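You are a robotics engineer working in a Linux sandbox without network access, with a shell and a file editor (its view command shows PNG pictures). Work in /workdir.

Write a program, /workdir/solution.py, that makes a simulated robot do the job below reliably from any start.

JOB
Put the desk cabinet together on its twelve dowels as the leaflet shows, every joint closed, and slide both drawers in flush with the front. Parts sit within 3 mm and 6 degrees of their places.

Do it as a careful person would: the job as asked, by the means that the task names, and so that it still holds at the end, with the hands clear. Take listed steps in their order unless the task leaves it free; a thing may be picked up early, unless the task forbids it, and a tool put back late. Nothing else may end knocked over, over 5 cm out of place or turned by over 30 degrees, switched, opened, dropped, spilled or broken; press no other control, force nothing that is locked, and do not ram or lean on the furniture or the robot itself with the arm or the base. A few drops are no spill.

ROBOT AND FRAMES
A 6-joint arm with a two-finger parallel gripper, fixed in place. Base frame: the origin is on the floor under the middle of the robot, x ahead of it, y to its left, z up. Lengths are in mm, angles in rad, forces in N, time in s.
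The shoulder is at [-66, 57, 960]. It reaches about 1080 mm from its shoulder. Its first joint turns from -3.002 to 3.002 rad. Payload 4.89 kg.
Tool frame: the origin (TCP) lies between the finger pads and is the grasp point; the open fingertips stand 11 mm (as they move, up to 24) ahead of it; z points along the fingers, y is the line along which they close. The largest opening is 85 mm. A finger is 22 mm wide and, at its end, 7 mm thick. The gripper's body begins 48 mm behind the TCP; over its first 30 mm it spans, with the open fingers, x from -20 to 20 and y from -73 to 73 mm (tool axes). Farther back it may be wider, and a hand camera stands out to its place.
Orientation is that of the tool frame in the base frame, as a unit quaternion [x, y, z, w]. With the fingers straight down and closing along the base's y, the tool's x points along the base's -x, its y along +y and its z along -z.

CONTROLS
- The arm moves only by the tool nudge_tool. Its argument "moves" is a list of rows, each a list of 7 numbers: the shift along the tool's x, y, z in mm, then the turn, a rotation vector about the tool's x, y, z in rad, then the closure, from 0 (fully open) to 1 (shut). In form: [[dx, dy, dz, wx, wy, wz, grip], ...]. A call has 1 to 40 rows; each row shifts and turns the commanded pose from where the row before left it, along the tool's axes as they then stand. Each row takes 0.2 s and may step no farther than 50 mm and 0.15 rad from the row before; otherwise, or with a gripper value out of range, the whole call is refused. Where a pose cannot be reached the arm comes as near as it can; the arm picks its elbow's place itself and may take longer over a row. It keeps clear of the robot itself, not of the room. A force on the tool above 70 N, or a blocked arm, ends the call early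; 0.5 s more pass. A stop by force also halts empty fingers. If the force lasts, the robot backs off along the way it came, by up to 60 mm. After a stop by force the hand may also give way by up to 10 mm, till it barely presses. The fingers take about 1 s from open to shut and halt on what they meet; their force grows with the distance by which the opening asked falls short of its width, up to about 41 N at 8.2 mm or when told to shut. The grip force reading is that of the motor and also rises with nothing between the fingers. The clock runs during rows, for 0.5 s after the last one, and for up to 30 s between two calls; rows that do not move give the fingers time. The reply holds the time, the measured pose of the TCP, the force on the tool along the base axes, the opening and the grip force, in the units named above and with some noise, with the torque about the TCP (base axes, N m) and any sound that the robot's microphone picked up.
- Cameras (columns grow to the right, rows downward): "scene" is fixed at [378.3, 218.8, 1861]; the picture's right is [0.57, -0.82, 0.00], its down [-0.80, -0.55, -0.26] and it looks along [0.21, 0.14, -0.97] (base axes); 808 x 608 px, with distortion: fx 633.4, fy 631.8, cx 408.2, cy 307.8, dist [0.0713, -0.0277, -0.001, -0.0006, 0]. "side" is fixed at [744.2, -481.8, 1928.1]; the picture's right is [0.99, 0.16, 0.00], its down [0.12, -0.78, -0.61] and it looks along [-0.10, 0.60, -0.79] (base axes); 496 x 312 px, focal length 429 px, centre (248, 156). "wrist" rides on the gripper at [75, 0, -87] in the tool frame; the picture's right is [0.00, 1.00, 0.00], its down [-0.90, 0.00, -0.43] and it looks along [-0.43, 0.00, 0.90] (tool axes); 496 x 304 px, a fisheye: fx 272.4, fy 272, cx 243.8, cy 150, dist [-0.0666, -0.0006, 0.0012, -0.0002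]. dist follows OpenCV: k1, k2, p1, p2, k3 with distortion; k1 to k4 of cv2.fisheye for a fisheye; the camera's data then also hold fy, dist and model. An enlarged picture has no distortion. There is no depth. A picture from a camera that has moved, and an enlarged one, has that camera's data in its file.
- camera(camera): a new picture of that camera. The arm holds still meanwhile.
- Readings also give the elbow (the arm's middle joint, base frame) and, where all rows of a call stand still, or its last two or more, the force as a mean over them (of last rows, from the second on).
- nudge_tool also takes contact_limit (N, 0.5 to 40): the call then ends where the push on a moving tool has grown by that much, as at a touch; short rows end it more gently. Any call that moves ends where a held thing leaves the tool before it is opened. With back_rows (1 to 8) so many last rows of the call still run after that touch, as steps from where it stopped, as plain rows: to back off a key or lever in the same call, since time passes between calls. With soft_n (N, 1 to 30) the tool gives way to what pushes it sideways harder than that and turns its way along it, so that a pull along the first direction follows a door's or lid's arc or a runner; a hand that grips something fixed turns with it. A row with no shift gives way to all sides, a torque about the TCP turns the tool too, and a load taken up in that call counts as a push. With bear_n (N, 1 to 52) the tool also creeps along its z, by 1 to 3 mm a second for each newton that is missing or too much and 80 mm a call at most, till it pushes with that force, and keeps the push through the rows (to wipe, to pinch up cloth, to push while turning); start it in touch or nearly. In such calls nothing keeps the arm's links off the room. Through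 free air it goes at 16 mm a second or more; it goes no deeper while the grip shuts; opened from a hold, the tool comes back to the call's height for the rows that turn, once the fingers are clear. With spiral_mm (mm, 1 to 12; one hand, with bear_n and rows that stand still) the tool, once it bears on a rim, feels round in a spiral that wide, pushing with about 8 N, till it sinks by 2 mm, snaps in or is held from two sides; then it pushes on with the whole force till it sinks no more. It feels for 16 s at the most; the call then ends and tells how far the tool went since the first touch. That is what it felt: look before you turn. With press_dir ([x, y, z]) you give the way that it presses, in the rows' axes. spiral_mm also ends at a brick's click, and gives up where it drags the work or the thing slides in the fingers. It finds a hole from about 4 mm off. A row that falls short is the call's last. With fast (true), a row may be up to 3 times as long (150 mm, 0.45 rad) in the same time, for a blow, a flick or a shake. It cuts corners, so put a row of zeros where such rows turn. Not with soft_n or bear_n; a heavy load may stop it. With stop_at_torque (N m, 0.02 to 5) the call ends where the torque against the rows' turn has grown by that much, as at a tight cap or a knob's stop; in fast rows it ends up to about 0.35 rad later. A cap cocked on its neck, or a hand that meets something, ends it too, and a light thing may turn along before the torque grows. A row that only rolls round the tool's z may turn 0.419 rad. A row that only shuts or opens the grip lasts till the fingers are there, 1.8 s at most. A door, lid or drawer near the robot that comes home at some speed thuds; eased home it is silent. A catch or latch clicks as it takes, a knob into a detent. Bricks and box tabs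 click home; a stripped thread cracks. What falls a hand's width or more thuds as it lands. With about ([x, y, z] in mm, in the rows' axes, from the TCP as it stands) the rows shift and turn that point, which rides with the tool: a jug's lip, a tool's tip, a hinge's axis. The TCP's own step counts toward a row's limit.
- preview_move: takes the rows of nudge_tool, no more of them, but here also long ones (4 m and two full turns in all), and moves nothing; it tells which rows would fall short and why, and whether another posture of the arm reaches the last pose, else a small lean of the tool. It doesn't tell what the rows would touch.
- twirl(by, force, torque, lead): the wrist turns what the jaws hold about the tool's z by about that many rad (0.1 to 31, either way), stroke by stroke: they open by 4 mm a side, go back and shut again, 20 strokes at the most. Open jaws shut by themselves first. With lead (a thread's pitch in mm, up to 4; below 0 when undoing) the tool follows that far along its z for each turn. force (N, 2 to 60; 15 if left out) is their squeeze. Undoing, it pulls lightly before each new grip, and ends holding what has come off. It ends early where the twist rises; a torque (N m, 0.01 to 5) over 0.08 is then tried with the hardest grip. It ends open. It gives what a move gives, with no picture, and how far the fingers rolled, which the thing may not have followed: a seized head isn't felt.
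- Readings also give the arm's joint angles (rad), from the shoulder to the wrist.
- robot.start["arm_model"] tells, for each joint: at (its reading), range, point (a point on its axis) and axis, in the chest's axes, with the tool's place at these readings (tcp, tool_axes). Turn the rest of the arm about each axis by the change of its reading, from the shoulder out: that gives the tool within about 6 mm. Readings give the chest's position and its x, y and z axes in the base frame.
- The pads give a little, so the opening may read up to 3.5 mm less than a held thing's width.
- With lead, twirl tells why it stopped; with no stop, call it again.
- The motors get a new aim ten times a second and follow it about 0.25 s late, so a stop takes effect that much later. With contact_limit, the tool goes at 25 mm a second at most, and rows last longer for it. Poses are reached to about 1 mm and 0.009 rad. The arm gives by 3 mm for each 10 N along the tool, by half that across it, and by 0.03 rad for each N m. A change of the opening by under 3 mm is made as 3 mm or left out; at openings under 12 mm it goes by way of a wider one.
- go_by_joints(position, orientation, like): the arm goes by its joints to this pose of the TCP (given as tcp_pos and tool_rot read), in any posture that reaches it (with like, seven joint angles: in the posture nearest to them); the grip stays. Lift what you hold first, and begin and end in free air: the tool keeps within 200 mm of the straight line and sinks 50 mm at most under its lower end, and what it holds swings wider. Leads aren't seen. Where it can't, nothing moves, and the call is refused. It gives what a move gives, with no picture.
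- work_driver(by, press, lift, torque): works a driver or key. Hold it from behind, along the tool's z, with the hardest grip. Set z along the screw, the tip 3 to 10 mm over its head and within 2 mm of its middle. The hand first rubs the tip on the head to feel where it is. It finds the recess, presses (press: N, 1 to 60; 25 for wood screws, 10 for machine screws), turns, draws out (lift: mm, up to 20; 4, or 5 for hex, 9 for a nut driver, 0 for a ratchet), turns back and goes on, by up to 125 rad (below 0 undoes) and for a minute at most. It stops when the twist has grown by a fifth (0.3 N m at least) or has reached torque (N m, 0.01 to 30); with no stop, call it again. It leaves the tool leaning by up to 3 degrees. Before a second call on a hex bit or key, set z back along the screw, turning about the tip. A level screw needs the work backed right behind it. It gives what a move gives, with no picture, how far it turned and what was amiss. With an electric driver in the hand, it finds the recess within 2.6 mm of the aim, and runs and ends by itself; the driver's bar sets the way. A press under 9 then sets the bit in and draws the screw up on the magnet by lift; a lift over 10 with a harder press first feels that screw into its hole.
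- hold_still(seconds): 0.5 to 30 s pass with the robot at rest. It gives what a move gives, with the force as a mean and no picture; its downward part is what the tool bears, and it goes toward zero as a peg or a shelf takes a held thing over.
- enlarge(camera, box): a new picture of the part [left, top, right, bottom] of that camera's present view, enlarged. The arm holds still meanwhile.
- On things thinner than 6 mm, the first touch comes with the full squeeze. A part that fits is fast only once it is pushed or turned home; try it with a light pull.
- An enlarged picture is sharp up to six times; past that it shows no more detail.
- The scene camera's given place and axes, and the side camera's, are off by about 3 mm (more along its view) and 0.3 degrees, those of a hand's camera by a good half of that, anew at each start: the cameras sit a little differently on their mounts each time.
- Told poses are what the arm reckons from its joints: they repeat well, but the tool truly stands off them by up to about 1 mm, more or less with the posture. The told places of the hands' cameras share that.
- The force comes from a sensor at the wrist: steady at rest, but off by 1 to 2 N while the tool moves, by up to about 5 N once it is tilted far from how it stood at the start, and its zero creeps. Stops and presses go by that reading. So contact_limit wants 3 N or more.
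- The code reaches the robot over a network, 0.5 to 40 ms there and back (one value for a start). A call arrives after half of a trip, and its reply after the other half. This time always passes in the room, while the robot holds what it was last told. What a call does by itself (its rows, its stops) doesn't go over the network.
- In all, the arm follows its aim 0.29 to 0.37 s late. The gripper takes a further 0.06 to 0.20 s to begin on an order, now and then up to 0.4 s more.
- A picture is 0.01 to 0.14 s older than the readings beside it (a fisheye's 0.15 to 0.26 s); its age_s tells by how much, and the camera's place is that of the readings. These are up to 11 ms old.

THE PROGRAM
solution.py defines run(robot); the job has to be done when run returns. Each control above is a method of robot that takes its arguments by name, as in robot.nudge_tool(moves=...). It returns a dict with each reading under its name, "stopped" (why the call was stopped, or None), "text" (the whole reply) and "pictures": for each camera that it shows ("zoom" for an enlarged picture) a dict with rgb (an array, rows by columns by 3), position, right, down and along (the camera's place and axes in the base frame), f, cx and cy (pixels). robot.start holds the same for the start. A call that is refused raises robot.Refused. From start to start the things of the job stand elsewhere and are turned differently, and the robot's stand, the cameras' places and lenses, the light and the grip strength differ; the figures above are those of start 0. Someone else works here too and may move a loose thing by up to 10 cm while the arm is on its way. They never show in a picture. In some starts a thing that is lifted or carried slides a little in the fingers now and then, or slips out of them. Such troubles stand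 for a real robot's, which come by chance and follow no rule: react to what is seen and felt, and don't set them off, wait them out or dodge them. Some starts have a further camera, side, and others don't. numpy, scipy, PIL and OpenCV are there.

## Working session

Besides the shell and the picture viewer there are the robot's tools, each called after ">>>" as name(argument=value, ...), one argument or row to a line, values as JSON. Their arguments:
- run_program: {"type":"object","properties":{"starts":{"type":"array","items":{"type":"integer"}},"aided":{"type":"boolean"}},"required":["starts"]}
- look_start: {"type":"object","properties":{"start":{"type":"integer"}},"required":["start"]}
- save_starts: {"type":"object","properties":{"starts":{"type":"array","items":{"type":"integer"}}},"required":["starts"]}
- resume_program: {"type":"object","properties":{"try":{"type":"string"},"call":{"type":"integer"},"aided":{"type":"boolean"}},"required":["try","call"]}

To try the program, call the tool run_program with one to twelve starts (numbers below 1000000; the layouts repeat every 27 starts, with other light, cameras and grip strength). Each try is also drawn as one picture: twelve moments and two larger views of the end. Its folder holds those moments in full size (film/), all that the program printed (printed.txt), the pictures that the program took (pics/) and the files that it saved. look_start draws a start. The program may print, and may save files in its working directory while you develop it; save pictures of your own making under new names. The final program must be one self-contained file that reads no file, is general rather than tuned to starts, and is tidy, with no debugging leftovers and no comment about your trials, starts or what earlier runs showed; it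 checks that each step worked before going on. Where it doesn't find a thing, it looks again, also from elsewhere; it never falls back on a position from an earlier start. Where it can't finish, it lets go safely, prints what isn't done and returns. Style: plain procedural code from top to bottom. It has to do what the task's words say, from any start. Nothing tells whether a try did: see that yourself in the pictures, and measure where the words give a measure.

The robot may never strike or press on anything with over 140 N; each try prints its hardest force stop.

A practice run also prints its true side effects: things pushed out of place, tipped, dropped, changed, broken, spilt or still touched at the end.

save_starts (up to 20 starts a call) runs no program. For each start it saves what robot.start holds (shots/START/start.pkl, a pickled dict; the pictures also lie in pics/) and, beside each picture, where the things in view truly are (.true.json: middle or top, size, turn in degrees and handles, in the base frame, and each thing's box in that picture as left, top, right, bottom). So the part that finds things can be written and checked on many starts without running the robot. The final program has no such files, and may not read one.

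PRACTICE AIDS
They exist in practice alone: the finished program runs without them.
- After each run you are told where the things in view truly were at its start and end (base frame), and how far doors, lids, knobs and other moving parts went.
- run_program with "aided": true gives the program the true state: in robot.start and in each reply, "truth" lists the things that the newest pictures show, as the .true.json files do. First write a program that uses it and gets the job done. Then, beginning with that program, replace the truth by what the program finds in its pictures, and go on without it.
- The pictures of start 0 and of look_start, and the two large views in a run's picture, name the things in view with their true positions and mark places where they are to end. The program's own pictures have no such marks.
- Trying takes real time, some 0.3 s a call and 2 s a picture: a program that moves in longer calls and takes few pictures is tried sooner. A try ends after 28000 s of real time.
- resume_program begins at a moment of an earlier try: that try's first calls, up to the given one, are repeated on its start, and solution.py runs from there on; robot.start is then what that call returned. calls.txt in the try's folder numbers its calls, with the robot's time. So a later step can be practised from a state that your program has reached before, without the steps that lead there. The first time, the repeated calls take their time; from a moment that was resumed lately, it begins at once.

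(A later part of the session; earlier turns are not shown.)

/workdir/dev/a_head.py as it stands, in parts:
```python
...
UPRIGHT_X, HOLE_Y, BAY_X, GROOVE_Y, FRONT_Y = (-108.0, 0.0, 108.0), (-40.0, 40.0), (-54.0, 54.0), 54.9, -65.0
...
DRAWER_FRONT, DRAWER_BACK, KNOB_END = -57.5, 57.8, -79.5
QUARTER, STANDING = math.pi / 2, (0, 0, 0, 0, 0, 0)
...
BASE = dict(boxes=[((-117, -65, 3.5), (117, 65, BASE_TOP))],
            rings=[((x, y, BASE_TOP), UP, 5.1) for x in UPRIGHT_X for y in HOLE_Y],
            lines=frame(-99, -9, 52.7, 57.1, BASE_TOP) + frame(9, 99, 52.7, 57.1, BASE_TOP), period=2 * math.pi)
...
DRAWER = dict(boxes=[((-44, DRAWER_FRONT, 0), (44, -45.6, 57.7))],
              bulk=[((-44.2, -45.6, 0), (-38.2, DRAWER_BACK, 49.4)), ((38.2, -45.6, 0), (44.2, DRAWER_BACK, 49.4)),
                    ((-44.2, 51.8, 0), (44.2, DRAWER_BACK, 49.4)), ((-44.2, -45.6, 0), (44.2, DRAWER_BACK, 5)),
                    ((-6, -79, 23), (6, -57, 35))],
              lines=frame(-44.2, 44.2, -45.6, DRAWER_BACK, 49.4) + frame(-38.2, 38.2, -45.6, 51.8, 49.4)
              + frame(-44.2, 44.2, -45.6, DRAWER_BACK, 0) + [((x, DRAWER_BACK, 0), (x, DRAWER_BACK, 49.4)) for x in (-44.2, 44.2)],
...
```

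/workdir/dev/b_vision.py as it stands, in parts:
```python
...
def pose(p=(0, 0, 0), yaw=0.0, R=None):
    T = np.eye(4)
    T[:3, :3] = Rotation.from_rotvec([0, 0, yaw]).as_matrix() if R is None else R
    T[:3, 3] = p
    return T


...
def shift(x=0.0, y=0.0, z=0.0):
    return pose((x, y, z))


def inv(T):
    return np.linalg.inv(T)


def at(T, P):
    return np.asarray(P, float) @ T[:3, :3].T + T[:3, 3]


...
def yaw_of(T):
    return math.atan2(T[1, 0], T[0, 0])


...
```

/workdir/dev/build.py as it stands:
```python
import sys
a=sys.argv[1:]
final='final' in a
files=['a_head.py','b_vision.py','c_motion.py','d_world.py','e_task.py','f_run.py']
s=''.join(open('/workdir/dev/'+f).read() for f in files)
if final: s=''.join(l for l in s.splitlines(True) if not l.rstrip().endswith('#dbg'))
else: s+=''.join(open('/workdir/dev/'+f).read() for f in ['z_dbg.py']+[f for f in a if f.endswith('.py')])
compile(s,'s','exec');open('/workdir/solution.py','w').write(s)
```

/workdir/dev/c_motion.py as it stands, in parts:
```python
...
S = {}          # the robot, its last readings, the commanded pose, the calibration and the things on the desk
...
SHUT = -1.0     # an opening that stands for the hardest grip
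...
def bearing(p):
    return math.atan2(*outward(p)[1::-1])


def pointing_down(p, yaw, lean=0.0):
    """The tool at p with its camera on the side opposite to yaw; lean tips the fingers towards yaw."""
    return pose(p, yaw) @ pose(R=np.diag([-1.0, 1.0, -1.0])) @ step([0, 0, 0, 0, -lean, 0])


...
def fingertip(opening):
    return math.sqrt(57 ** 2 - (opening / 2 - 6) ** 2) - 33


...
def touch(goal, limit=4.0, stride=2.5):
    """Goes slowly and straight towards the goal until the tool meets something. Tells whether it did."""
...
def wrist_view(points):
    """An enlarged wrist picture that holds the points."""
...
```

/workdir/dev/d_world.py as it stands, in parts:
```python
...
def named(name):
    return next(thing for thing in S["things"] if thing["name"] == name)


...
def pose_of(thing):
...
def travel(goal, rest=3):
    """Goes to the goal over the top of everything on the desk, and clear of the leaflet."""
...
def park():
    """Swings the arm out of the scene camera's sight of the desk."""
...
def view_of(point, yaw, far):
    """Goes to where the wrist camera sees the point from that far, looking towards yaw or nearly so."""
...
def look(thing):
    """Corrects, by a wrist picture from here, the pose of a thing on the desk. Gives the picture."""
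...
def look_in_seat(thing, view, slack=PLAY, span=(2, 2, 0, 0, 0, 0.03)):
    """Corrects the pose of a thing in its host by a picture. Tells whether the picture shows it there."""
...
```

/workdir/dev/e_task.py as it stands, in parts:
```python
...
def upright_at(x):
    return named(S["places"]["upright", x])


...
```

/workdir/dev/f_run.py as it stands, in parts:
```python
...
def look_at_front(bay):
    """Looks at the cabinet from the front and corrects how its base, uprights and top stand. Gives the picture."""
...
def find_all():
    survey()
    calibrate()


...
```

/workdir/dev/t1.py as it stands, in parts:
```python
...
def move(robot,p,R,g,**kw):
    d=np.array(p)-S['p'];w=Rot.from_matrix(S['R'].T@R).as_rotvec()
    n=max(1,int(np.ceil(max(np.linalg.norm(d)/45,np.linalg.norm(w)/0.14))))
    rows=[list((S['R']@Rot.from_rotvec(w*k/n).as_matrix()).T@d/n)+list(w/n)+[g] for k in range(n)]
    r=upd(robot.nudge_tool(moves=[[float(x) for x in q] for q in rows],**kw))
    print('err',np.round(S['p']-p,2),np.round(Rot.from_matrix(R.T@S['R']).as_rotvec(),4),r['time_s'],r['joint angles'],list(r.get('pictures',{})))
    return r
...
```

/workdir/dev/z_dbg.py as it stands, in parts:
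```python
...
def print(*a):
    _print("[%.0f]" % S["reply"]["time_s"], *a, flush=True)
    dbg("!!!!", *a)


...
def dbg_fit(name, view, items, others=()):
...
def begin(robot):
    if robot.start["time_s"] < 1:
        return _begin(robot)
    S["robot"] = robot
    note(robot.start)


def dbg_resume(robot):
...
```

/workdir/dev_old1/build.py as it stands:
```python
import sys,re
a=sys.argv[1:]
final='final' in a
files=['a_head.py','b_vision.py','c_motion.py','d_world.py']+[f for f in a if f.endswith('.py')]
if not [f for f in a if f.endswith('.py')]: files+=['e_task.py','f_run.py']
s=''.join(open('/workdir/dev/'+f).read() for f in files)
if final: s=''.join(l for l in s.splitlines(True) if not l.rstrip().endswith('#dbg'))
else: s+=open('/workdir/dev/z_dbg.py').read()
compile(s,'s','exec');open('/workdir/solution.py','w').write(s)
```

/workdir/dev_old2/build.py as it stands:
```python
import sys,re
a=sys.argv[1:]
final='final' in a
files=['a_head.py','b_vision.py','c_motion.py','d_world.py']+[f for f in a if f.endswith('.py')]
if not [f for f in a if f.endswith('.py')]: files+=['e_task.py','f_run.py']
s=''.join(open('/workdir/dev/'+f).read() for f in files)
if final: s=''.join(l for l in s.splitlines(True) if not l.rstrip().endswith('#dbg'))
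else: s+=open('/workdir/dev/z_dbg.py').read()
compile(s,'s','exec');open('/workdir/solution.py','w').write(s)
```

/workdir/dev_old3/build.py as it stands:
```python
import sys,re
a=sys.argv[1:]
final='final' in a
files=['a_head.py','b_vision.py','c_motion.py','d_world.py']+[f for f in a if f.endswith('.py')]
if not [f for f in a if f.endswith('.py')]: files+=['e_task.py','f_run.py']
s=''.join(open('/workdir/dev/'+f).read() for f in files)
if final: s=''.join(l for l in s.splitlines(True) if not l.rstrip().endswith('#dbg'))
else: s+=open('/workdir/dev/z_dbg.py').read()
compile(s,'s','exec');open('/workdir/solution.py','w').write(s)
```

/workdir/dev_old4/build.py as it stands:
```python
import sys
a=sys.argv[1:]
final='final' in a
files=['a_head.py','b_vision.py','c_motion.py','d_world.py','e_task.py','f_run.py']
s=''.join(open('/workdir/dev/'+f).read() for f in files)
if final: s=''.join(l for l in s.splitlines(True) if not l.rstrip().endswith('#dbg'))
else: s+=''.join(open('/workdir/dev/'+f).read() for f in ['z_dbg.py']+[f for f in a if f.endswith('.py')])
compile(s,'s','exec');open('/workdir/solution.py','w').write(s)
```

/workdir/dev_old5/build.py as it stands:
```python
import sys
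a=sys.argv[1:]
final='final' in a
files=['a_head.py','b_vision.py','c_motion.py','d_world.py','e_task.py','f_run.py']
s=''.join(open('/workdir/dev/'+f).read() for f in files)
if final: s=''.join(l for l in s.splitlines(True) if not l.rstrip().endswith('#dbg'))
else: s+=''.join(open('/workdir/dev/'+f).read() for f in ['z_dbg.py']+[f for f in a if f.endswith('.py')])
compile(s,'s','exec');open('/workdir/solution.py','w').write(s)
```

>>> run_program(
  starts=[0,1,2,3,4],
  aided=true,
)

```text
start 0: the program ran to its end; ended at 111 s after 48 calls; force stops 0; side effects: none; picture: runs/035_start0/film.png
truly, at the start (base frame, mm): cabinet base middle [684.0, 550.0, 750.0], turned 41.0 degrees; beech dowel middle [372.0, 603.0, 762.0], turned -57.0 degrees; beech dowel middle [394.0, 570.0, 762.0], turned -57.0 degrees; beech dowel middle [416.0, 536.0, 762.0], turned -57.0 degrees; beech dowel middle [438.0, 503.0, 762.0], turned -57.0 degrees; beech dowel middle [405.0, 625.0, 762.0], turned -57.0 degrees; beech dowel middle [427.0, 592.0, 762.0], turned -57.0 degrees; beech dowel middle [449.0, 558.0, 762.0], turned -57.0 degrees; beech dowel middle [471.0, 525.0, 762.0], turned -57.0 degrees; beech dowel middle [439.0, 647.0, 762.0], turned -57.0 degrees; beech dowel middle [461.0, 614.0, 762.0], turned -57.0 degrees; beech dowel middle [483.0, 580.0, 762.0], turned -57.0 degrees; beech dowel middle [505.0, 547.0, 762.0], turned -57.0 degrees; cabinet upright middle [775.0, 267.0, 770.0], turned -30.0 degrees; cabinet upright middle [579.0, 408.0, 770.0], turned 61.0 degrees; cabinet upright middle [1025.0, 124.0, 770.0], turned 132.0 degrees
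truly, at the end (base frame, mm): cabinet base middle [684.0, 550.0, 750.0], turned 41.0 degrees; beech dowel middle [372.0, 603.0, 762.0], turned -57.0 degrees; beech dowel middle [394.0, 570.0, 762.0], turned -57.0 degrees; beech dowel middle [416.0, 536.0, 762.0], turned -57.0 degrees; beech dowel middle [438.0, 503.0, 762.0], turned -57.0 degrees; beech dowel middle [405.0, 625.0, 762.0], turned -57.0 degrees; beech dowel middle [427.0, 592.0, 762.0], turned -57.0 degrees; beech dowel middle [449.0, 558.0, 762.0], turned -57.0 degrees; beech dowel middle [471.0, 525.0, 762.0], turned -57.0 degrees; beech dowel middle [439.0, 647.0, 762.0], turned -57.0 degrees; beech dowel middle [461.0, 614.0, 762.0], turned -57.0 degrees; beech dowel middle [483.0, 580.0, 762.0], turned -57.0 degrees; beech dowel middle [505.0, 547.0, 762.0], turned -57.0 degrees; cabinet upright middle [775.0, 267.0, 770.0], turned -30.0 degrees; cabinet upright middle [579.0, 408.0, 770.0], turned 61.0 degrees; cabinet upright middle [1025.0, 124.0, 770.0], turned 132.0 degrees
[58] base {'name': 'cabinet base', 'centre': [684.0, 550.0, 750.0], 'size': [234.0, 130.0, 21.0], 'yaw': 41.0, 'tilt': 0, 'foot_top_z': [740.0, 761.0]} IN MODEL [-1.75, 0.96, 9.52] yaw 41.4

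start 1: the program ran to its end; ended at 112 s after 48 calls; force stops 0; side effects: none; picture: runs/035_start1/film.png
truly, at the start (base frame, mm): cabinet base middle [730.0, 465.0, 750.0], turned -43.0 degrees; beech dowel middle [389.0, 541.0, 762.0], turned -46.0 degrees; beech dowel middle [417.0, 512.0, 762.0], turned -46.0 degrees; beech dowel middle [445.0, 483.0, 762.0], turned -46.0 degrees; beech dowel middle [473.0, 454.0, 762.0], turned -46.0 degrees; beech dowel middle [418.0, 568.0, 762.0], turned -46.0 degrees; beech dowel middle [446.0, 540.0, 762.0], turned -46.0 degrees; beech dowel middle [474.0, 511.0, 762.0], turned -46.0 degrees; beech dowel middle [501.0, 482.0, 762.0], turned -46.0 degrees; beech dowel middle [447.0, 596.0, 762.0], turned -46.0 degrees; beech dowel middle [475.0, 567.0, 762.0], turned -46.0 degrees; beech dowel middle [502.0, 539.0, 762.0], turned -46.0 degrees; beech dowel middle [530.0, 510.0, 762.0], turned -46.0 degrees; cabinet upright middle [686.0, 213.0, 770.0], turned -149.0 degrees; cabinet upright middle [820.0, 155.0, 770.0], turned -51.0 degrees; cabinet upright middle [706.0, 303.0, 770.0], turned -138.0 degrees
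truly, at the end (base frame, mm): cabinet base middle [730.0, 465.0, 750.0], turned -43.0 degrees; beech dowel middle [389.0, 541.0, 762.0], turned -46.0 degrees; beech dowel middle [417.0, 512.0, 762.0], turned -46.0 degrees; beech dowel middle [445.0, 483.0, 762.0], turned -46.0 degrees; beech dowel middle [473.0, 454.0, 762.0], turned -46.0 degrees; beech dowel middle [418.0, 568.0, 762.0], turned -46.0 degrees; beech dowel middle [446.0, 540.0, 762.0], turned -46.0 degrees; beech dowel middle [474.0, 511.0, 762.0], turned -46.0 degrees; beech dowel middle [501.0, 482.0, 762.0], turned -46.0 degrees; beech dowel middle [447.0, 596.0, 762.0], turned -46.0 degrees; beech dowel middle [475.0, 567.0, 762.0], turned -46.0 degrees; beech dowel middle [502.0, 539.0, 762.0], turned -46.0 degrees; beech dowel middle [530.0, 510.0, 762.0], turned -46.0 degrees; cabinet upright middle [686.0, 213.0, 770.0], turned -149.0 degrees; cabinet upright middle [820.0, 155.0, 770.0], turned -51.0 degrees; cabinet upright middle [706.0, 303.0, 770.0], turned -138.0 degrees
[61] base {'name': 'cabinet base', 'centre': [730.0, 465.0, 750.0], 'size': [234.0, 130.0, 21.0], 'yaw': -43.0, 'tilt': 0, 'foot_top_z': [740.0, 761.0]} IN MODEL [0.69, 0.13, 9.81] yaw -42.5

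start 2: the program ran to its end; ended at 120 s after 49 calls; force stops 0; side effects: none; picture: runs/035_start2/film.png
truly, at the start (base frame, mm): cabinet base middle [704.0, 285.0, 750.0], turned 23.0 degrees; beech dowel middle [442.0, 408.0, 762.0], turned -50.0 degrees; beech dowel middle [468.0, 377.0, 762.0], turned -50.0 degrees; beech dowel middle [494.0, 346.0, 762.0], turned -50.0 degrees; beech dowel middle [520.0, 316.0, 762.0], turned -50.0 degrees; beech dowel middle [473.0, 433.0, 762.0], turned -50.0 degrees; beech dowel middle [499.0, 403.0, 762.0], turned -50.0 degrees; beech dowel middle [525.0, 372.0, 762.0], turned -50.0 degrees; beech dowel middle [550.0, 341.0, 762.0], turned -50.0 degrees; beech dowel middle [504.0, 459.0, 762.0], turned -50.0 degrees; beech dowel middle [529.0, 428.0, 762.0], turned -50.0 degrees; beech dowel middle [555.0, 398.0, 762.0], turned -50.0 degrees; beech dowel middle [581.0, 367.0, 762.0], turned -50.0 degrees; cabinet upright middle [756.0, 110.0, 770.0], turned 160.0 degrees; cabinet upright middle [851.0, 30.0, 770.0], turned 154.0 degrees; cabinet upright middle [1077.0, -98.0, 770.0], turned -45.0 degrees
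truly, at the end (base frame, mm): cabinet base middle [704.0, 285.0, 750.0], turned 23.0 degrees; beech dowel middle [442.0, 408.0, 762.0], turned -50.0 degrees; beech dowel middle [468.0, 377.0, 762.0], turned -50.0 degrees; beech dowel middle [494.0, 346.0, 762.0], turned -50.0 degrees; beech dowel middle [520.0, 316.0, 762.0], turned -50.0 degrees; beech dowel middle [473.0, 433.0, 762.0], turned -50.0 degrees; beech dowel middle [499.0, 403.0, 762.0], turned -50.0 degrees; beech dowel middle [525.0, 372.0, 762.0], turned -50.0 degrees; beech dowel middle [550.0, 341.0, 762.0], turned -50.0 degrees; beech dowel middle [504.0, 459.0, 762.0], turned -50.0 degrees; beech dowel middle [529.0, 428.0, 762.0], turned -50.0 degrees; beech dowel middle [555.0, 398.0, 762.0], turned -50.0 degrees; beech dowel middle [581.0, 367.0, 762.0], turned -50.0 degrees; cabinet upright middle [756.0, 110.0, 770.0], turned 160.0 degrees; cabinet upright middle [851.0, 30.0, 770.0], turned 154.0 degrees; cabinet upright middle [1077.0, -98.0, 770.0], turned -45.0 degrees
[63] base {'name': 'cabinet base', 'centre': [704.0, 285.0, 750.0], 'size': [234.0, 130.0, 21.0], 'yaw': 23.0, 'tilt': 0, 'foot_top_z': [740.0, 761.0]} IN MODEL [0.51, 0.27, 10.14] yaw 23.3

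start 3: the program ran to its end; ended at 116 s after 49 calls; force stops 0; side effects: none; picture: runs/035_start3/film.png
truly, at the start (base frame, mm): cabinet base middle [690.0, 381.0, 750.0], turned 36.0 degrees; beech dowel middle [369.0, 531.0, 762.0], turned -24.0 degrees; beech dowel middle [405.0, 515.0, 762.0], turned -24.0 degrees; beech dowel middle [442.0, 499.0, 762.0], turned -24.0 degrees; beech dowel middle [479.0, 483.0, 762.0], turned -24.0 degrees; beech dowel middle [385.0, 568.0, 762.0], turned -24.0 degrees; beech dowel middle [421.0, 552.0, 762.0], turned -24.0 degrees; beech dowel middle [458.0, 536.0, 762.0], turned -24.0 degrees; beech dowel middle [495.0, 520.0, 762.0], turned -24.0 degrees; beech dowel middle [401.0, 605.0, 762.0], turned -24.0 degrees; beech dowel middle [437.0, 589.0, 762.0], turned -24.0 degrees; beech dowel middle [474.0, 573.0, 762.0], turned -24.0 degrees; beech dowel middle [511.0, 557.0, 762.0], turned -24.0 degrees; cabinet upright middle [805.0, 263.0, 770.0], turned -54.0 degrees; cabinet upright middle [847.0, 166.0, 770.0], turned -63.0 degrees; cabinet upright middle [870.0, 26.0, 770.0], turned -122.0 degrees
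truly, at the end (base frame, mm): cabinet base middle [690.0, 381.0, 750.0], turned 36.0 degrees; beech dowel middle [369.0, 531.0, 762.0], turned -24.0 degrees; beech dowel middle [405.0, 515.0, 762.0], turned -24.0 degrees; beech dowel middle [442.0, 499.0, 762.0], turned -24.0 degrees; beech dowel middle [479.0, 483.0, 762.0], turned -24.0 degrees; beech dowel middle [385.0, 568.0, 762.0], turned -24.0 degrees; beech dowel middle [421.0, 552.0, 762.0], turned -24.0 degrees; beech dowel middle [458.0, 536.0, 762.0], turned -24.0 degrees; beech dowel middle [495.0, 520.0, 762.0], turned -24.0 degrees; beech dowel middle [401.0, 605.0, 762.0], turned -24.0 degrees; beech dowel middle [437.0, 589.0, 762.0], turned -24.0 degrees; beech dowel middle [474.0, 573.0, 762.0], turned -24.0 degrees; beech dowel middle [511.0, 557.0, 762.0], turned -24.0 degrees; cabinet upright middle [805.0, 263.0, 770.0], turned -54.0 degrees; cabinet upright middle [847.0, 166.0, 770.0], turned -63.0 degrees; cabinet upright middle [870.0, 26.0, 770.0], turned -122.0 degrees
[59] base {'name': 'cabinet base', 'centre': [690.0, 381.0, 750.0], 'size': [234.0, 130.0, 21.0], 'yaw': 36.0, 'tilt': 0, 'foot_top_z': [740.0, 761.0]} IN MODEL [-0.23, 0.23, 9.8] yaw 36.2

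start 4: the program ran to its end; ended at 119 s after 48 calls; force stops 0; side effects: none; picture: runs/035_start4/film.png
truly, at the start (base frame, mm): cabinet base middle [688.0, 461.0, 750.0], turned -63.0 degrees; beech dowel middle [279.0, 587.0, 762.0], turned -53.0 degrees; beech dowel middle [302.0, 555.0, 762.0], turned -53.0 degrees; beech dowel middle [326.0, 523.0, 762.0], turned -53.0 degrees; beech dowel middle [350.0, 491.0, 762.0], turned -53.0 degrees; beech dowel middle [311.0, 611.0, 762.0], turned -53.0 degrees; beech dowel middle [335.0, 579.0, 762.0], turned -53.0 degrees; beech dowel middle [358.0, 546.0, 762.0], turned -53.0 degrees; beech dowel middle [382.0, 514.0, 762.0], turned -53.0 degrees; beech dowel middle [343.0, 635.0, 762.0], turned -53.0 degrees; beech dowel middle [367.0, 602.0, 762.0], turned -53.0 degrees; beech dowel middle [390.0, 570.0, 762.0], turned -53.0 degrees; beech dowel middle [414.0, 538.0, 762.0], turned -53.0 degrees; cabinet upright middle [700.0, 112.0, 770.0], turned 65.0 degrees; cabinet upright middle [992.0, 178.0, 770.0], turned -133.0 degrees; cabinet upright middle [670.0, 279.0, 770.0], turned 54.0 degrees
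truly, at the end (base frame, mm): cabinet base middle [688.0, 461.0, 750.0], turned -63.0 degrees; beech dowel middle [279.0, 587.0, 762.0], turned -53.0 degrees; beech dowel middle [302.0, 555.0, 762.0], turned -53.0 degrees; beech dowel middle [326.0, 523.0, 762.0], turned -53.0 degrees; beech dowel middle [350.0, 491.0, 762.0], turned -53.0 degrees; beech dowel middle [311.0, 611.0, 762.0], turned -53.0 degrees; beech dowel middle [335.0, 579.0, 762.0], turned -53.0 degrees; beech dowel middle [358.0, 546.0, 762.0], turned -53.0 degrees; beech dowel middle [382.0, 514.0, 762.0], turned -53.0 degrees; beech dowel middle [343.0, 635.0, 762.0], turned -53.0 degrees; beech dowel middle [367.0, 602.0, 762.0], turned -53.0 degrees; beech dowel middle [390.0, 570.0, 762.0], turned -53.0 degrees; beech dowel middle [414.0, 538.0, 762.0], turned -53.0 degrees; cabinet upright middle [700.0, 112.0, 770.0], turned 65.0 degrees; cabinet upright middle [992.0, 178.0, 770.0], turned -133.0 degrees; cabinet upright middle [670.0, 279.0, 770.0], turned 54.0 degrees
[67] base {'name': 'cabinet base', 'centre': [688.0, 461.0, 750.0], 'size': [234.0, 130.0, 21.0], 'yaw': -63.0, 'tilt': 0, 'foot_top_z': [740.0, 761.0]} IN MODEL [0.21, 0.23, 10.39] yaw -62.7
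```

```bash
cd /workdir; cat > dev/t_size.py <<'E'


def run(robot):
    begin(robot)
    find_all()
    for name in ("drawer 1", "drawer 2"):
        thing = named(name)
        try:
            for turn in (0.6, -0.6):
                view_of(at(thing["T"], (0, 0, 25)), bearing(thing["T"][:3, 3]) + turn, 220)
                look(thing)
        except Trouble as t:
            print(t)
            continue
        for t in robot.camera(camera="wrist").get("truth", []):
            if np.linalg.norm(np.array(t["centre"][:2]) - thing["T"][:2, 3]) < 30:
                print(name, t, "IN MODEL", np.round(at(inv(thing["T"]), t["centre"]), 2).tolist(), "yaw", round(math.degrees(yaw_of(thing["T"])), 1))
E
python3 dev/build.py t_size.py
```

```text
(no output)
```

>>> run_program(
  starts=[1,2,3],
  aided=true,
)

```text
start 1: the program ran to its end; ended at 65 s after 30 calls; force stops 0; side effects: none; picture: runs/036_start1/film.png
truly, at the start (base frame, mm): cabinet base middle [730.0, 465.0, 750.0], turned -43.0 degrees; beech dowel middle [389.0, 541.0, 762.0], turned -46.0 degrees; beech dowel middle [417.0, 512.0, 762.0], turned -46.0 degrees; beech dowel middle [445.0, 483.0, 762.0], turned -46.0 degrees; beech dowel middle [473.0, 454.0, 762.0], turned -46.0 degrees; beech dowel middle [418.0, 568.0, 762.0], turned -46.0 degrees; beech dowel middle [446.0, 540.0, 762.0], turned -46.0 degrees; beech dowel middle [474.0, 511.0, 762.0], turned -46.0 degrees; beech dowel middle [501.0, 482.0, 762.0], turned -46.0 degrees; beech dowel middle [447.0, 596.0, 762.0], turned -46.0 degrees; beech dowel middle [475.0, 567.0, 762.0], turned -46.0 degrees; beech dowel middle [502.0, 539.0, 762.0], turned -46.0 degrees; beech dowel middle [530.0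, 510.0, 762.0], turned -46.0 degrees; cabinet upright middle [686.0, 213.0, 770.0], turned -149.0 degrees; cabinet upright middle [820.0, 155.0, 770.0], turned -51.0 degrees; cabinet upright middle [706.0, 303.0, 770.0], turned -138.0 degrees
truly, at the end (base frame, mm): cabinet base middle [730.0, 465.0, 750.0], turned -43.0 degrees; beech dowel middle [389.0, 541.0, 762.0], turned -46.0 degrees; beech dowel middle [417.0, 512.0, 762.0], turned -46.0 degrees; beech dowel middle [445.0, 483.0, 762.0], turned -46.0 degrees; beech dowel middle [473.0, 454.0, 762.0], turned -46.0 degrees; beech dowel middle [418.0, 568.0, 762.0], turned -46.0 degrees; beech dowel middle [446.0, 540.0, 762.0], turned -46.0 degrees; beech dowel middle [474.0, 511.0, 762.0], turned -46.0 degrees; beech dowel middle [501.0, 482.0, 762.0], turned -46.0 degrees; beech dowel middle [447.0, 596.0, 762.0], turned -46.0 degrees; beech dowel middle [475.0, 567.0, 762.0], turned -46.0 degrees; beech dowel middle [502.0, 539.0, 762.0], turned -46.0 degrees; beech dowel middle [530.0, 510.0, 762.0], turned -46.0 degrees; cabinet upright middle [686.0, 213.0, 770.0], turned -149.0 degrees; cabinet upright middle [820.0, 155.0, 770.0], turned -51.0 degrees; cabinet upright middle [706.0, 303.0, 770.0], turned -138.0 degrees

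start 2: the program ran to its end; ended at 66 s after 30 calls; force stops 0; side effects: none; picture: runs/036_start2/film.png
truly, at the start (base frame, mm): cabinet base middle [704.0, 285.0, 750.0], turned 23.0 degrees; beech dowel middle [442.0, 408.0, 762.0], turned -50.0 degrees; beech dowel middle [468.0, 377.0, 762.0], turned -50.0 degrees; beech dowel middle [494.0, 346.0, 762.0], turned -50.0 degrees; beech dowel middle [520.0, 316.0, 762.0], turned -50.0 degrees; beech dowel middle [473.0, 433.0, 762.0], turned -50.0 degrees; beech dowel middle [499.0, 403.0, 762.0], turned -50.0 degrees; beech dowel middle [525.0, 372.0, 762.0], turned -50.0 degrees; beech dowel middle [550.0, 341.0, 762.0], turned -50.0 degrees; beech dowel middle [504.0, 459.0, 762.0], turned -50.0 degrees; beech dowel middle [529.0, 428.0, 762.0], turned -50.0 degrees; beech dowel middle [555.0, 398.0, 762.0], turned -50.0 degrees; beech dowel middle [581.0, 367.0, 762.0], turned -50.0 degrees; cabinet upright middle [756.0, 110.0, 770.0], turned 160.0 degrees; cabinet upright middle [851.0, 30.0, 770.0], turned 154.0 degrees; cabinet upright middle [1077.0, -98.0, 770.0], turned -45.0 degrees
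truly, at the end (base frame, mm): cabinet base middle [704.0, 285.0, 750.0], turned 23.0 degrees; beech dowel middle [442.0, 408.0, 762.0], turned -50.0 degrees; beech dowel middle [468.0, 377.0, 762.0], turned -50.0 degrees; beech dowel middle [494.0, 346.0, 762.0], turned -50.0 degrees; beech dowel middle [520.0, 316.0, 762.0], turned -50.0 degrees; beech dowel middle [473.0, 433.0, 762.0], turned -50.0 degrees; beech dowel middle [499.0, 403.0, 762.0], turned -50.0 degrees; beech dowel middle [525.0, 372.0, 762.0], turned -50.0 degrees; beech dowel middle [550.0, 341.0, 762.0], turned -50.0 degrees; beech dowel middle [504.0, 459.0, 762.0], turned -50.0 degrees; beech dowel middle [529.0, 428.0, 762.0], turned -50.0 degrees; beech dowel middle [555.0, 398.0, 762.0], turned -50.0 degrees; beech dowel middle [581.0, 367.0, 762.0], turned -50.0 degrees; cabinet upright middle [756.0, 110.0, 770.0], turned 160.0 degrees; cabinet upright middle [851.0, 30.0, 770.0], turned 154.0 degrees; cabinet upright middle [1077.0, -98.0, 770.0], turned -45.0 degrees

start 3: the program ran to its end; ended at 65 s after 30 calls; force stops 0; side effects: none; picture: runs/036_start3/film.png
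truly, at the start (base frame, mm): cabinet base middle [690.0, 381.0, 750.0], turned 36.0 degrees; beech dowel middle [369.0, 531.0, 762.0], turned -24.0 degrees; beech dowel middle [405.0, 515.0, 762.0], turned -24.0 degrees; beech dowel middle [442.0, 499.0, 762.0], turned -24.0 degrees; beech dowel middle [479.0, 483.0, 762.0], turned -24.0 degrees; beech dowel middle [385.0, 568.0, 762.0], turned -24.0 degrees; beech dowel middle [421.0, 552.0, 762.0], turned -24.0 degrees; beech dowel middle [458.0, 536.0, 762.0], turned -24.0 degrees; beech dowel middle [495.0, 520.0, 762.0], turned -24.0 degrees; beech dowel middle [401.0, 605.0, 762.0], turned -24.0 degrees; beech dowel middle [437.0, 589.0, 762.0], turned -24.0 degrees; beech dowel middle [474.0, 573.0, 762.0], turned -24.0 degrees; beech dowel middle [511.0, 557.0, 762.0], turned -24.0 degrees; cabinet upright middle [805.0, 263.0, 770.0], turned -54.0 degrees; cabinet upright middle [847.0, 166.0, 770.0], turned -63.0 degrees; cabinet upright middle [870.0, 26.0, 770.0], turned -122.0 degrees
truly, at the end (base frame, mm): cabinet base middle [690.0, 381.0, 750.0], turned 36.0 degrees; beech dowel middle [369.0, 531.0, 762.0], turned -24.0 degrees; beech dowel middle [405.0, 515.0, 762.0], turned -24.0 degrees; beech dowel middle [442.0, 499.0, 762.0], turned -24.0 degrees; beech dowel middle [479.0, 483.0, 762.0], turned -24.0 degrees; beech dowel middle [385.0, 568.0, 762.0], turned -24.0 degrees; beech dowel middle [421.0, 552.0, 762.0], turned -24.0 degrees; beech dowel middle [458.0, 536.0, 762.0], turned -24.0 degrees; beech dowel middle [495.0, 520.0, 762.0], turned -24.0 degrees; beech dowel middle [401.0, 605.0, 762.0], turned -24.0 degrees; beech dowel middle [437.0, 589.0, 762.0], turned -24.0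 degrees; beech dowel middle [474.0, 573.0, 762.0], turned -24.0 degrees; beech dowel middle [511.0, 557.0, 762.0], turned -24.0 degrees; cabinet upright middle [805.0, 263.0, 770.0], turned -54.0 degrees; cabinet upright middle [847.0, 166.0, 770.0], turned -63.0 degrees; cabinet upright middle [870.0, 26.0, 770.0], turned -122.0 degrees
```

```bash
cd /workdir; ls runs/036_start1 runs/036_start1/pics; cat runs/036_start1/log.txt | tail -20; grep -rh -i "drawer" runs/0{1,2}*/printed.txt | grep -i "size\|TRUE" | head
```

```text
runs/036_start1:
calls.txt
cases.pkl
f0051_001_drawer_1.jpg
f0055_002_drawer_1.jpg
f0060_003_drawer_2.jpg
f0065_004_drawer_2.jpg
film
film.png
log.txt
pics
printed.txt
solution.py

runs/036_start1/pics:
000_scene.json
000_scene.png
000_side.json
000_side.png
000_wrist.json
000_wrist.png
005_scene.json
005_scene.png
006_zoom.json
006_zoom.png
007_zoom.json
007_zoom.png
009_zoom.json
009_zoom.png
010_zoom.json
010_zoom.png
013_zoom.json
013_zoom.png
015_zoom.json
015_zoom.png
018_zoom.json
018_zoom.png
020_zoom.json
020_zoom.png
023_zoom.json
023_zoom.png
025_zoom.json
025_zoom.png
028_zoom.json
028_zoom.png
030_zoom.json
030_zoom.png
031_wrist.json
031_wrist.png
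034_zoom.json
034_zoom.png
036_zoom.json
036_zoom.png
037_wrist.json
037_wrist.png
[8]   found drawer 1 [891.8 354.5 737.3] -49 0.94 0.94
[8]   found drawer 2 [1037.7  267.   737. ] -17 0.93 0.93
[8]   found dowel block [457.5 525.9 740.8] 134 0.88 0.88
[8]   found rack [949.8  56.5 741.9] 123 0.88 0.88
[8]   found upright 1 [682.5 212.5 740.3] 121 0.91 0.91
[8]   found upright 2 [703.1 303.1 740.1] 132 0.9 0.9
[8]   found upright 3 [816.4 153.7 740.1] 39 0.85 0.85
[23] cal [729.1 463.9 741.2] [  -0.8    1.1 -741.7] 0.96
[27] cal [730.9 465.2 741.1] [   6.4    0.5 -741.6] 0.89
[31] cal [730.3 466.4 742. ] [   0.2    0.7 -741.8] 0.98
[36] cal [730.3 464.8 741.8] [   7.     2.1 -740.2] 0.94
[41] cal [728.1 465.5 741.1] [   0.4    2.1 -741.8] 0.96
[44] cal [729.1 466.4 741.3] [  -1.6    2.6 -741.5] 0.97
[44] calibrated [729.6 465.6 740.1] -42.4636076936544 [ 0.7 -0.   1.6] [ 0.3  1.  -0. ] rms 0.3617597705529988
[51]   look drawer 1 [ 0.2 -0.3 -0.4] 4 0.94
[56]   look drawer 1 [ 0.2 -0.6 -0.2] 1 0.93
[60]   look drawer 2 [ 0.3  0.7 -0.2] 8 0.9
[60]   look drawer 2 [ 0.3  0.7 -0.2] 8 0.9
[65]   look drawer 2 [ 0.2 -0.8 -0.3] -4 0.83
[65]   look drawer 2 [ 0.2 -0.8 -0.3] -4 0.82
[1120] TRUE yellow drawer (-55 -19 50 y-1 t0)
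[1290] TRUE teal drawer (311 132 29 y1 t0)
[1290] TRUE yellow drawer (200 24 29 y11 t0)
[1283] TRUE teal drawer (54 -19 50 y-0 t0)
[1283] TRUE yellow drawer (-55 -20 50 y-0 t0)
[4085] TRUE teal drawer (316 130 29 y1 t0)
[4085] TRUE yellow drawer (237 -10 29 y-79 t0)
[2875] TRUE teal drawer (388 -143 29 y90 t0)
[2875] TRUE yellow drawer (250 -63 29 y11 t0)grep: runs/01*/printed.txt: No such file or directory
```

```bash
cd /workdir; for s in 27 28 29 31 35 37 38 40; do echo $s $(grep proud runs/034_start$s/log.txt | tail -2 | awk '{print $3}') $(tail -1 runs/034_start$s/calls.txt | cut -c1-60); done; cat dev/res.py; ls runs/034_start27/state*; cat dev/c_motion.py
```

```text
27 -0.9 -0.24 491 883.3 s nudge_tool
28 0.14 -0.29 523 885.3 s nudge_tool
29 -0.26 -0.84 590 1028.2 s nudge_tool
31 -1.22 -0.27 559 1033.8 s nudge_tool
35 0.23 1.32 494 900.9 s nudge_tool
37 -0.53 0.86 527 1001.9 s nudge_tool
38 0.64 0.68 480 852.2 s nudge_tool
40 -0.17 1.52 810 1452.4 s nudge_tool
import sys,glob,re
run=glob.glob('/workdir/runs/%03d_*'%int(sys.argv[1]))
run=[r for r in run if len(sys.argv)<4 or r.endswith('start'+sys.argv[3])][0]
f=sorted(glob.glob(run+'/state%02d_*.pkl'%int(sys.argv[2])))[-1]
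t=float(re.search(r'_([\d.]+)\.pkl',f).group(1))
calls=[l.split() for l in open(run+'/calls.txt') if l[0].isdigit()]
c=[c for c in calls if abs(float(c[1])-t)<0.051][-1]
open('/workdir/dev/resume.txt','w').write(f)
print(run.split('/')[-1],'call',c)
runs/034_start27/state00_0.0.pkl
runs/034_start27/state01_46.0.pkl
runs/034_start27/state02_75.4.pkl
runs/034_start27/state03_104.4.pkl
runs/034_start27/state04_133.8.pkl
runs/034_start27/state05_163.3.pkl
runs/034_start27/state06_200.5.pkl
runs/034_start27/state07_231.2.pkl
runs/034_start27/state08_273.4.pkl
runs/034_start27/state09_301.4.pkl
runs/034_start27/state10_331.8.pkl
runs/034_start27/state11_368.4.pkl
runs/034_start27/state12_368.4.pkl
runs/034_start27/state13_422.8.pkl
runs/034_start27/state14_471.6.pkl
runs/034_start27/state15_501.3.pkl
runs/034_start27/state16_530.1.pkl
runs/034_start27/state17_560.7.pkl
runs/034_start27/state18_589.4.pkl
runs/034_start27/state19_618.9.pkl
runs/034_start27/state20_648.9.pkl
runs/034_start27/state21_690.0.pkl
runs/034_start27/state22_773.1.pkl
runs/034_start27/state23_872.4.pkl
runs/034_start27/state24_872.4.pkl
runs/034_start27/state25_877.4.pkl


# ---------------------------------------------------------------- the arm

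S = {}          # the robot, its last readings, the commanded pose, the calibration and the things on the desk
FULL_OPENING = 85.3
SHUT = -1.0     # an opening that stands for the hardest grip
ROLL_LIMIT = 3.0


class Trouble(Exception):
    """A step did not work out; its text tells what was seen or felt."""


def learn_arm(start):
    model = start["arm_model"]
    point, axis = np.array(model["point"]) + start["chest position"], np.array(model["axis"])
    tcp = np.array(model["tcp"]) + start["chest position"]
    side = axis[1]
    offset = (point[6] - point[5]) @ -axis[5]
    wrist = point[5] - axis[5] * offset
    links = [np.linalg.norm(np.cross(point[b] - point[a], side)) for a, b in ((1, 3), (3, 4))]
    S.update(shoulder=point[0], upper=links[0], fore=links[1], sideways=(wrist - point[0]) @ side, wrist=offset,
             hand=np.linalg.norm(tcp - wrist), reach=sum(links) - 3)


def posture(T):
    """The arm's coordinates for tool poses: swing, the wrist's place in the arm's plane (out, up), pitch, lean, roll."""
    x, z = T[..., :3, 0], T[..., :3, 2]
    W = T[..., :3, 3] - S["hand"] * z - S["shoulder"]
    swing = np.arctan2(W[..., 1], W[..., 0]) - np.arcsin(np.minimum(1.0, S["sideways"] / np.hypot(W[..., 0], W[..., 1])))
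    out, side = (np.stack([np.cos(a), np.sin(a), 0 * a], -1) for a in (swing, swing + QUARTER))
    e = unit(np.cross(z, side))
    V = W - S["wrist"] * e
    return np.stack([swing, dot(V, out), V[..., 2], np.arctan2(e[..., 2], dot(e, out)), np.arcsin(np.clip(dot(z, side), -1, 1)),
                     np.arctan2(dot(np.cross(x, e), z), -dot(e, x))], -1)


def tool_at(q):
    out, side = np.array([math.cos(q[0]), math.sin(q[0]), 0]), np.array([-math.sin(q[0]), math.cos(q[0]), 0])
    e = math.cos(q[3]) * out + math.sin(q[3]) * np.array(UP)
    z = math.sin(q[4]) * side + math.cos(q[4]) * np.cross(side, e)
    x = -math.cos(q[5]) * e - math.sin(q[5]) * np.cross(z, e)
    p = S["shoulder"] + q[1] * out + [0, 0, q[2]] + S["sideways"] * side + S["wrist"] * e + S["hand"] * z
    return pose(p, R=np.stack([x, np.cross(z, x), z], 1))


def reachable(T, spare=0.0):
    _, out, up, pitch, lean, roll = np.moveaxis(posture(T), -1, 0)
    far = np.hypot(out, up)
    return (far > 250) & (far < S["reach"] - spare) & (pitch > -0.85) & (abs(lean) < 1.15) & (abs(roll) < ROLL_LIMIT - spare / 200)


def outward(p):
    return unit((np.asarray(p) - S["shoulder"]) * [1, 1, 0])


def distance(p):
    return np.linalg.norm((np.asarray(p) - S["shoulder"])[..., :2], axis=-1)


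def bearing(p):
    return math.atan2(*outward(p)[1::-1])


def pointing_down(p, yaw, lean=0.0):
    """The tool at p with its camera on the side opposite to yaw; lean tips the fingers towards yaw."""
    return pose(p, yaw) @ pose(R=np.diag([-1.0, 1.0, -1.0])) @ step([0, 0, 0, 0, -lean, 0])


def raised(T, by):
    return shift(z=by) @ T


def fingertip(opening):
    return math.sqrt(57 ** 2 - (opening / 2 - 6) ** 2) - 33


def hand_boxes(opening):
    tip, w = fingertip(opening), opening / 2
    boxes = [((-19, -42, -98), (19, 42, -48)), ((-38, -38, -190), (38, 38, -96)), ((-56, -18, -125), (-33, 18, -81))]
    for x, y0, y1, z0, z1 in [(11, w, w + 7, tip - 38, tip), (7.5, w, w + 13.5, tip - 41, tip - 5), (15, w, w + 33, tip - 55, tip - 37),
                              (19, min(w, 8) + w / 2, 47 + 0.7 * w, tip - 68, tip - 55), (19, min(w, 8) + w / 2, 56 + w / 2, -92, tip - 68)]:
        boxes += [((-x, y0, z0), (x, y1, z1)), ((-x, -y1, z0), (x, -y0, z1))]
    return boxes


def surface(boxes, pitch):
    points = []
    for lo, hi in boxes:
        axes = [np.linspace(a, b, int(math.ceil((b - a) / pitch)) + 1) for a, b in zip(lo, hi)]
        grid = np.stack(np.meshgrid(*axes, indexing="ij"), -1).reshape(-1, 3)
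        points.append(grid[((grid == lo) | (grid == hi)).any(1)])
    return np.concatenate(points)


def gap(points, bodies, radius=0.0):
    """The least distance between the points (or balls) and the bodies."""
    least = 1e3
    low, high = points.min(0), points.max(0)
    for T, lo, hi in bodies:
        middle, half = (lo + hi) / 2, (hi - lo) / 2
        centre = at(T, middle)
        if np.linalg.norm(np.maximum(0, np.maximum(low - centre, centre - high))) - np.linalg.norm(half) - np.max(radius) < min(least, 40):
            d = np.abs((points - centre) @ T[:3, :3]) - half
            least = min(least, (np.linalg.norm(np.maximum(d, 0), axis=1) + np.minimum(d.max(1), 0) - radius).min())
    return least


def arm_balls(T):
    q = posture(T)
    out, side = np.array([math.cos(q[0]), math.sin(q[0]), 0]), np.array([-math.sin(q[0]), math.cos(q[0]), 0])
    far = min(math.hypot(q[1], q[2]), S["reach"])
    rise = math.atan2(q[2], q[1]) + math.acos(np.clip((far ** 2 + S["upper"] ** 2 - S["fore"] ** 2) / (2 * far * S["upper"]), -1, 1))
    elbow = S["shoulder"] + S["upper"] * (math.cos(rise) * out + math.sin(rise) * np.array(UP))
    V = S["shoulder"] + q[1] * out + [0, 0, q[2]]
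    W = T[:3, 3] - S["hand"] * T[:3, 2]
    chain = [elbow, V, V - 25 * side, V + S["sideways"] * side, W, W + 60 * T[:3, 2]]
    return np.concatenate([np.linspace(a, b, 8) for a, b in zip(chain, chain[1:])])


@functools.cache
def skin(opening):
    """Points on the hand and its camera."""
    boxes = hand_boxes(opening)
    return np.concatenate([surface(boxes[3:7], 4), surface(boxes[:3] + boxes[7:] + [((36, -18, -130), (99, 18, -81))], 9)])


def hand_gap(T, opening, bodies):
    """How far the hand and the wrist keep from the bodies."""
    return min(gap(at(T, skin(round(opening))), bodies), gap(arm_balls(T), bodies, 62.0))


def note(reply):
    S.update(reply=reply, tool=pose(reply["tcp_pos"], R=Rotation.from_quat(reply["tool_rot"]).as_matrix()),
             force=np.array(reply["contact_force"], float), opening=reply["gripper_width"])
    return reply


def check_hold():
    stop = S["reply"]["stopped"] or ""
    if held() and S["grip"] == SHUT and ("left the tool" in stop or S["opening"] < held()["grip"]["width"] / 2):
        S.update(aim=S["tool"], adrift=True)
        raise Trouble("the %s slipped in the fingers" % held()["name"])


def rows_along(poses, stride):
    """Rows from the commanded pose through the poses. Each is rounded as the arm would, and the next makes up for it."""
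    rows, here = [], S["aim"]
    closure = 1.0 if S["grip"] == SHUT else round(1 - S["grip"] / FULL_OPENING, 3)
    for goal in poses:
        origin, change = here, inv(here) @ goal
        turn = turn_of(change)
        n = max(1, math.ceil(max(np.linalg.norm(change[:3, 3]) / stride, np.linalg.norm(turn) / (0.003 * stride)) - 0.02))
        for k in range(1, n + 1):
            part = inv(here) @ origin @ step(np.r_[change[:3, 3], turn] * k / n)
            row = np.r_[np.round(part[:3, 3], 1), np.round(turn_of(part), 4)]
            here = here @ step(row)
            rows.append(([float(v) for v in row] + [closure], here))
    return rows


def move(poses, stride=45.0, rest=0, **options):
    """Moves through the poses by at most stride mm a row, then rests for some rows. Tells whether it got there.

    Only a move with options may be stopped on the way; any other stop is trouble."""
    rows = rows_along(poses, stride)
    rows += [([0.0] * 6 + rows[-1][0][6:], rows[-1][1])] * rest
    for first in range(0, len(rows), 40):
        batch = rows[first:first + 40]
        reply = note(S["robot"].nudge_tool(moves=[row for row, _ in batch], **options))
        S["aim"] = batch[-1][1]
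        dbg_move(reply, options) #dbg
        if reply["stopped"] or "bear_n" in options or "out of reach" in reply["text"]:
            S.update(aim=S["tool"], adrift=True)
        check_hold()
        if reply["stopped"] and not options:
            raise Trouble("the arm " + reply["stopped"])
        if reply["stopped"]:
            return False
    return True


def touch(goal, limit=4.0, stride=2.5):
    """Goes slowly and straight towards the goal until the tool meets something. Tells whether it did."""
    start = S["aim"]
    if move([goal], stride, contact_limit=limit):
        return False
    if np.linalg.norm(turn_of(inv(start) @ goal)) < 0.03:
        way = unit((goal - start)[:3, 3])
        S["aim"] = pose(start[:3, 3] + way * ((S["tool"] - start)[:3, 3] @ way), R=goal[:3, :3])
    return True


def press(force, floor, stride=11.0):
    """Pushes straight down with up to that force until the tool is at the height floor, then eases off.

    The arm gives way under the load, outwards and by pitching; the aim leads by as much."""
    start, tare, aside = S["aim"], S["force"], np.zeros(3)
    out = outward(start[:3, 3])
    for _ in range(10):
        push, level = S["force"] - tare, S["tool"][2, 3]
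        load = max(0.0, level - S["aim"][2, 3] + min(0.5 * (force - push[2]), stride))
        aside += 0.1 * push * [1, 1, 0]
        lead = Rotation.from_rotvec(0.0009 * load * np.cross(UP, out)).as_matrix()
        move([pose(np.r_[start[:2, 3], level - load] + aside - 0.13 * load * out, R=lead @ start[:3, :3])], stride / 4, rest=2)
        dbg("       press", round(S["tool"][2, 3] - floor, 2), S["force"] - tare) #dbg
        if S["tool"][2, 3] < floor or (S["force"][2] - tare[2] > 0.9 * force - 1 and level - S["tool"][2, 3] < 0.2):
            break
    move([raised(start, S["tool"][2, 3] - start[2, 3])], 10)


def set_grip(opening, rest=0):
    S["grip"] = opening
    move([S["aim"]], rest=rest)


def anchor(T):
    """Commands the pose outright, so that the commanded pose is known again after a stop. T is where the tool is, in free air."""
    try:
        note(S["robot"].go_by_joints(position=[float(v) for v in T[:3, 3]], like=S["reply"]["joint angles"],
                                     orientation=[float(v) for v in Rotation.from_matrix(T[:3, :3]).as_quat()]))
        S.update(aim=T, adrift=False)
    except S["robot"].Refused:
        dbg("anchor refused") #dbg
        S["aim"] = S["tool"]
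    check_hold()


def within_reach(q):
    q = q.copy()
    q[1] = min(q[1], math.sqrt((S["reach"] - 0.5) ** 2 - q[2] ** 2))
    return q


def route(start, goal, height, radius):
    """Poses from start to goal: up to the height, round within the radius, and down. Gives the three legs."""
    ends = [posture(start), posture(goal)]
    near = abs(ends[0][0] - ends[1][0]) < 0.12 and abs(ends[0][5] - ends[1][5]) < 0.5
    stations = []
    for T, q in zip((start, goal), ends):
        above = within_reach(q + [0, 0, max(0.0, height - T[2, 3]), 0, 0, 0])
        inward = 0.0 if near else max(0.0, distance(tool_at(above)[:3, 3]) - radius)
        stations.append([q, above, above - [0, inward, 0, 0, 0, 0]])
    stations = stations[0] + stations[1][::-1]
    legs = []
    for k, (a, b) in enumerate(zip(stations, stations[1:])):
        n = math.ceil(np.max(np.abs(b - a) / [0.045, 40, 40, 0.09, 0.09, 0.125]) - 0.02)
        legs.append([])
        for i in range(1, n + 1):
            q = a + (b - a) * i / n
            if k in (0, 4):
                q[1] = max(a[1], b[1])
            if k == 2:
                q[2] += max(0.0, height - tool_at(q)[2, 3])
            legs[k].append(tool_at(within_reach(q)))
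    return legs[0], legs[1] + legs[2] + legs[3], legs[4] + [goal]


# ---------------------------------------------------------------- taking pictures

def wrist_view(points):
    """An enlarged wrist picture that holds the points."""
    lens = S["lens"]
    Q = at(inv(S["tool"] @ S["eye"]), points)
    q = np.clip(Q[:, :2] / np.maximum(Q[:, 2:], 10), [-0.95, -0.95], [0.95, 0.62])
    middle, half = (q.min(0) + q.max(0)) / 2, max(0.152, (q.max(0) - q.min(0)).max() / 2 + 0.02)
    middle[1] = np.clip(middle[1], -0.55, 0.5)
    ends = middle + [[-half, 0], [half, 0]]
    r = np.linalg.norm(ends, axis=1, keepdims=True) + 1e-9
    angle = np.arctan(r)
    uv = ends / r * angle * (1 + lens["dist"][0] * angle ** 2) * lens["f"] + [lens["cx"], lens["cy"]]
    height, width = lens["rgb"].shape[:2]
    box = np.clip([uv[0, 0], uv[:, 1].min() - 5, uv[1, 0], uv[:, 1].max() + 5], 0, [width, height] * 2)
    picture = S["robot"].enlarge(camera="wrist", box=[int(round(v)) for v in box])["pictures"]["zoom"]
    view = as_view(picture, S["mount"])
    view["tool"] = view["T"] @ inv(S["mount"]) @ inv(S["eye"])
    view["hand"] = solids(dict(boxes=hand_boxes(S["opening"])), view["tool"], 1.0)
    view["rgb"] = picture["rgb"] #dbg
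    return view


def scene_view(points=None):
    """The scene camera's picture, or an enlarged part of it that holds the points."""
    if points is None:
        picture = S["robot"].camera(camera="scene")["pictures"]["scene"]
    else:
        uv = project(S["overview"], points)
        middle, half = (uv.min(0) + uv.max(0)) / 2, np.maximum((uv.max(0) - uv.min(0)) / 2 + 6, [68, 51])
        height, width = S["overview"]["img"].shape[:2]
        box = np.clip(np.r_[middle - half, middle + half], [0, 0, 20, 20], [width - 20, height - 20, width, height])
        picture = S["robot"].enlarge(camera="scene", box=[int(v) for v in box])["pictures"]["zoom"]
    view = as_view(picture)
    view["T"] = S["scene_error"] @ view["T"]
    view["rgb"] = picture["rgb"] #dbg
    return view


def viewpoint(point, yaw, lean, far):
    """The tool pose from which the wrist camera sees the point well ahead of the fingers, from that far."""
    T = pointing_down((0, 0, 0), yaw, lean)
    T[:3, 3] = point - at(T, S["eye"][:3, 3] + far * np.array([-0.28, 0, 0.96]))
    return tool_at(within_reach(posture(T)))
```

```bash
cd /workdir; cat > dev/t_size.py <<'E'


def run(robot):
    begin(robot)
    dbg_resume(robot)
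    base = named("base")
    for t in robot.start.get("truth", []):
        if "dowel" not in t["name"]: print(t)
    S["grip"] = SHUT
    for bay in BAY_X:
        drawer = named(S["places"]["drawer", bay])
        view = look_at_front(bay)
        look_in_seat(drawer, view, [1, 3, 0.3, 0.004, 0.004, 0.01], (1, 10, 0, 0, 0, 0))
        print("proud", FRONT_Y - at(drawer["seat"], (0, DRAWER_FRONT, 0))[1], "top", named("top")["seat"][:3, 3], [upright_at(x)["seat"][:3, 3] for x in UPRIGHT_X])
        dbg_fit("front", view, [(DRAWER, pose_of(drawer)), (BASE, base["T"])], [])
        cv2.imwrite("front%d.png" % bay, view["rgb"][..., ::-1])
    T = base["T"]
    for x in (-54, 54):
        for yaw in (0,):
            try:
                eye = at(T, (x, FRONT_Y - 3, 230))
                tool = pointing_down((0, 0, 0), yaw_of(T) + QUARTER, -0.3)
                tool[:3, 3] = eye - at(tool, S["eye"][:3, 3])
                travel(tool)
                view = wrist_view(at(T, [(x - 55, -95, 40), (x + 55, -50, 100)]))
                cv2.imwrite("down%d.png" % x, view["rgb"][..., ::-1])
            except Trouble as t:
                print(t)
    for x, z in [(0, 12), (-54, 12), (54, 12), (0, 50), (-84, 50), (-24, 50), (24, 50), (84, 50), (0, 90)]:
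        tool = pointing_down(at(T, (x, FRONT_Y, z)), yaw_of(T) + QUARTER, 0.7) @ shift(11, 0, -fingertip(0))
        inward = T[:3, 1]
        travel(pose(-10 * inward) @ tool)
        touch(pose(5 * inward) @ tool, 3, 0.5)
        print("touch", x, z, round((S["tool"] - tool)[:3, 3] @ inward, 2), S["force"] @ inward)
        move([pose(-15 * inward) @ tool], 10)
    park()
    for t in robot.camera(camera="scene").get("truth", []):
        if "dowel" not in t["name"]: print(t)
E
python3 dev/build.py t_size.py; python3 dev/res.py 34 25 35
```

```text
034_start35 call ['493', '894.4', 's', 'enlarge']
```

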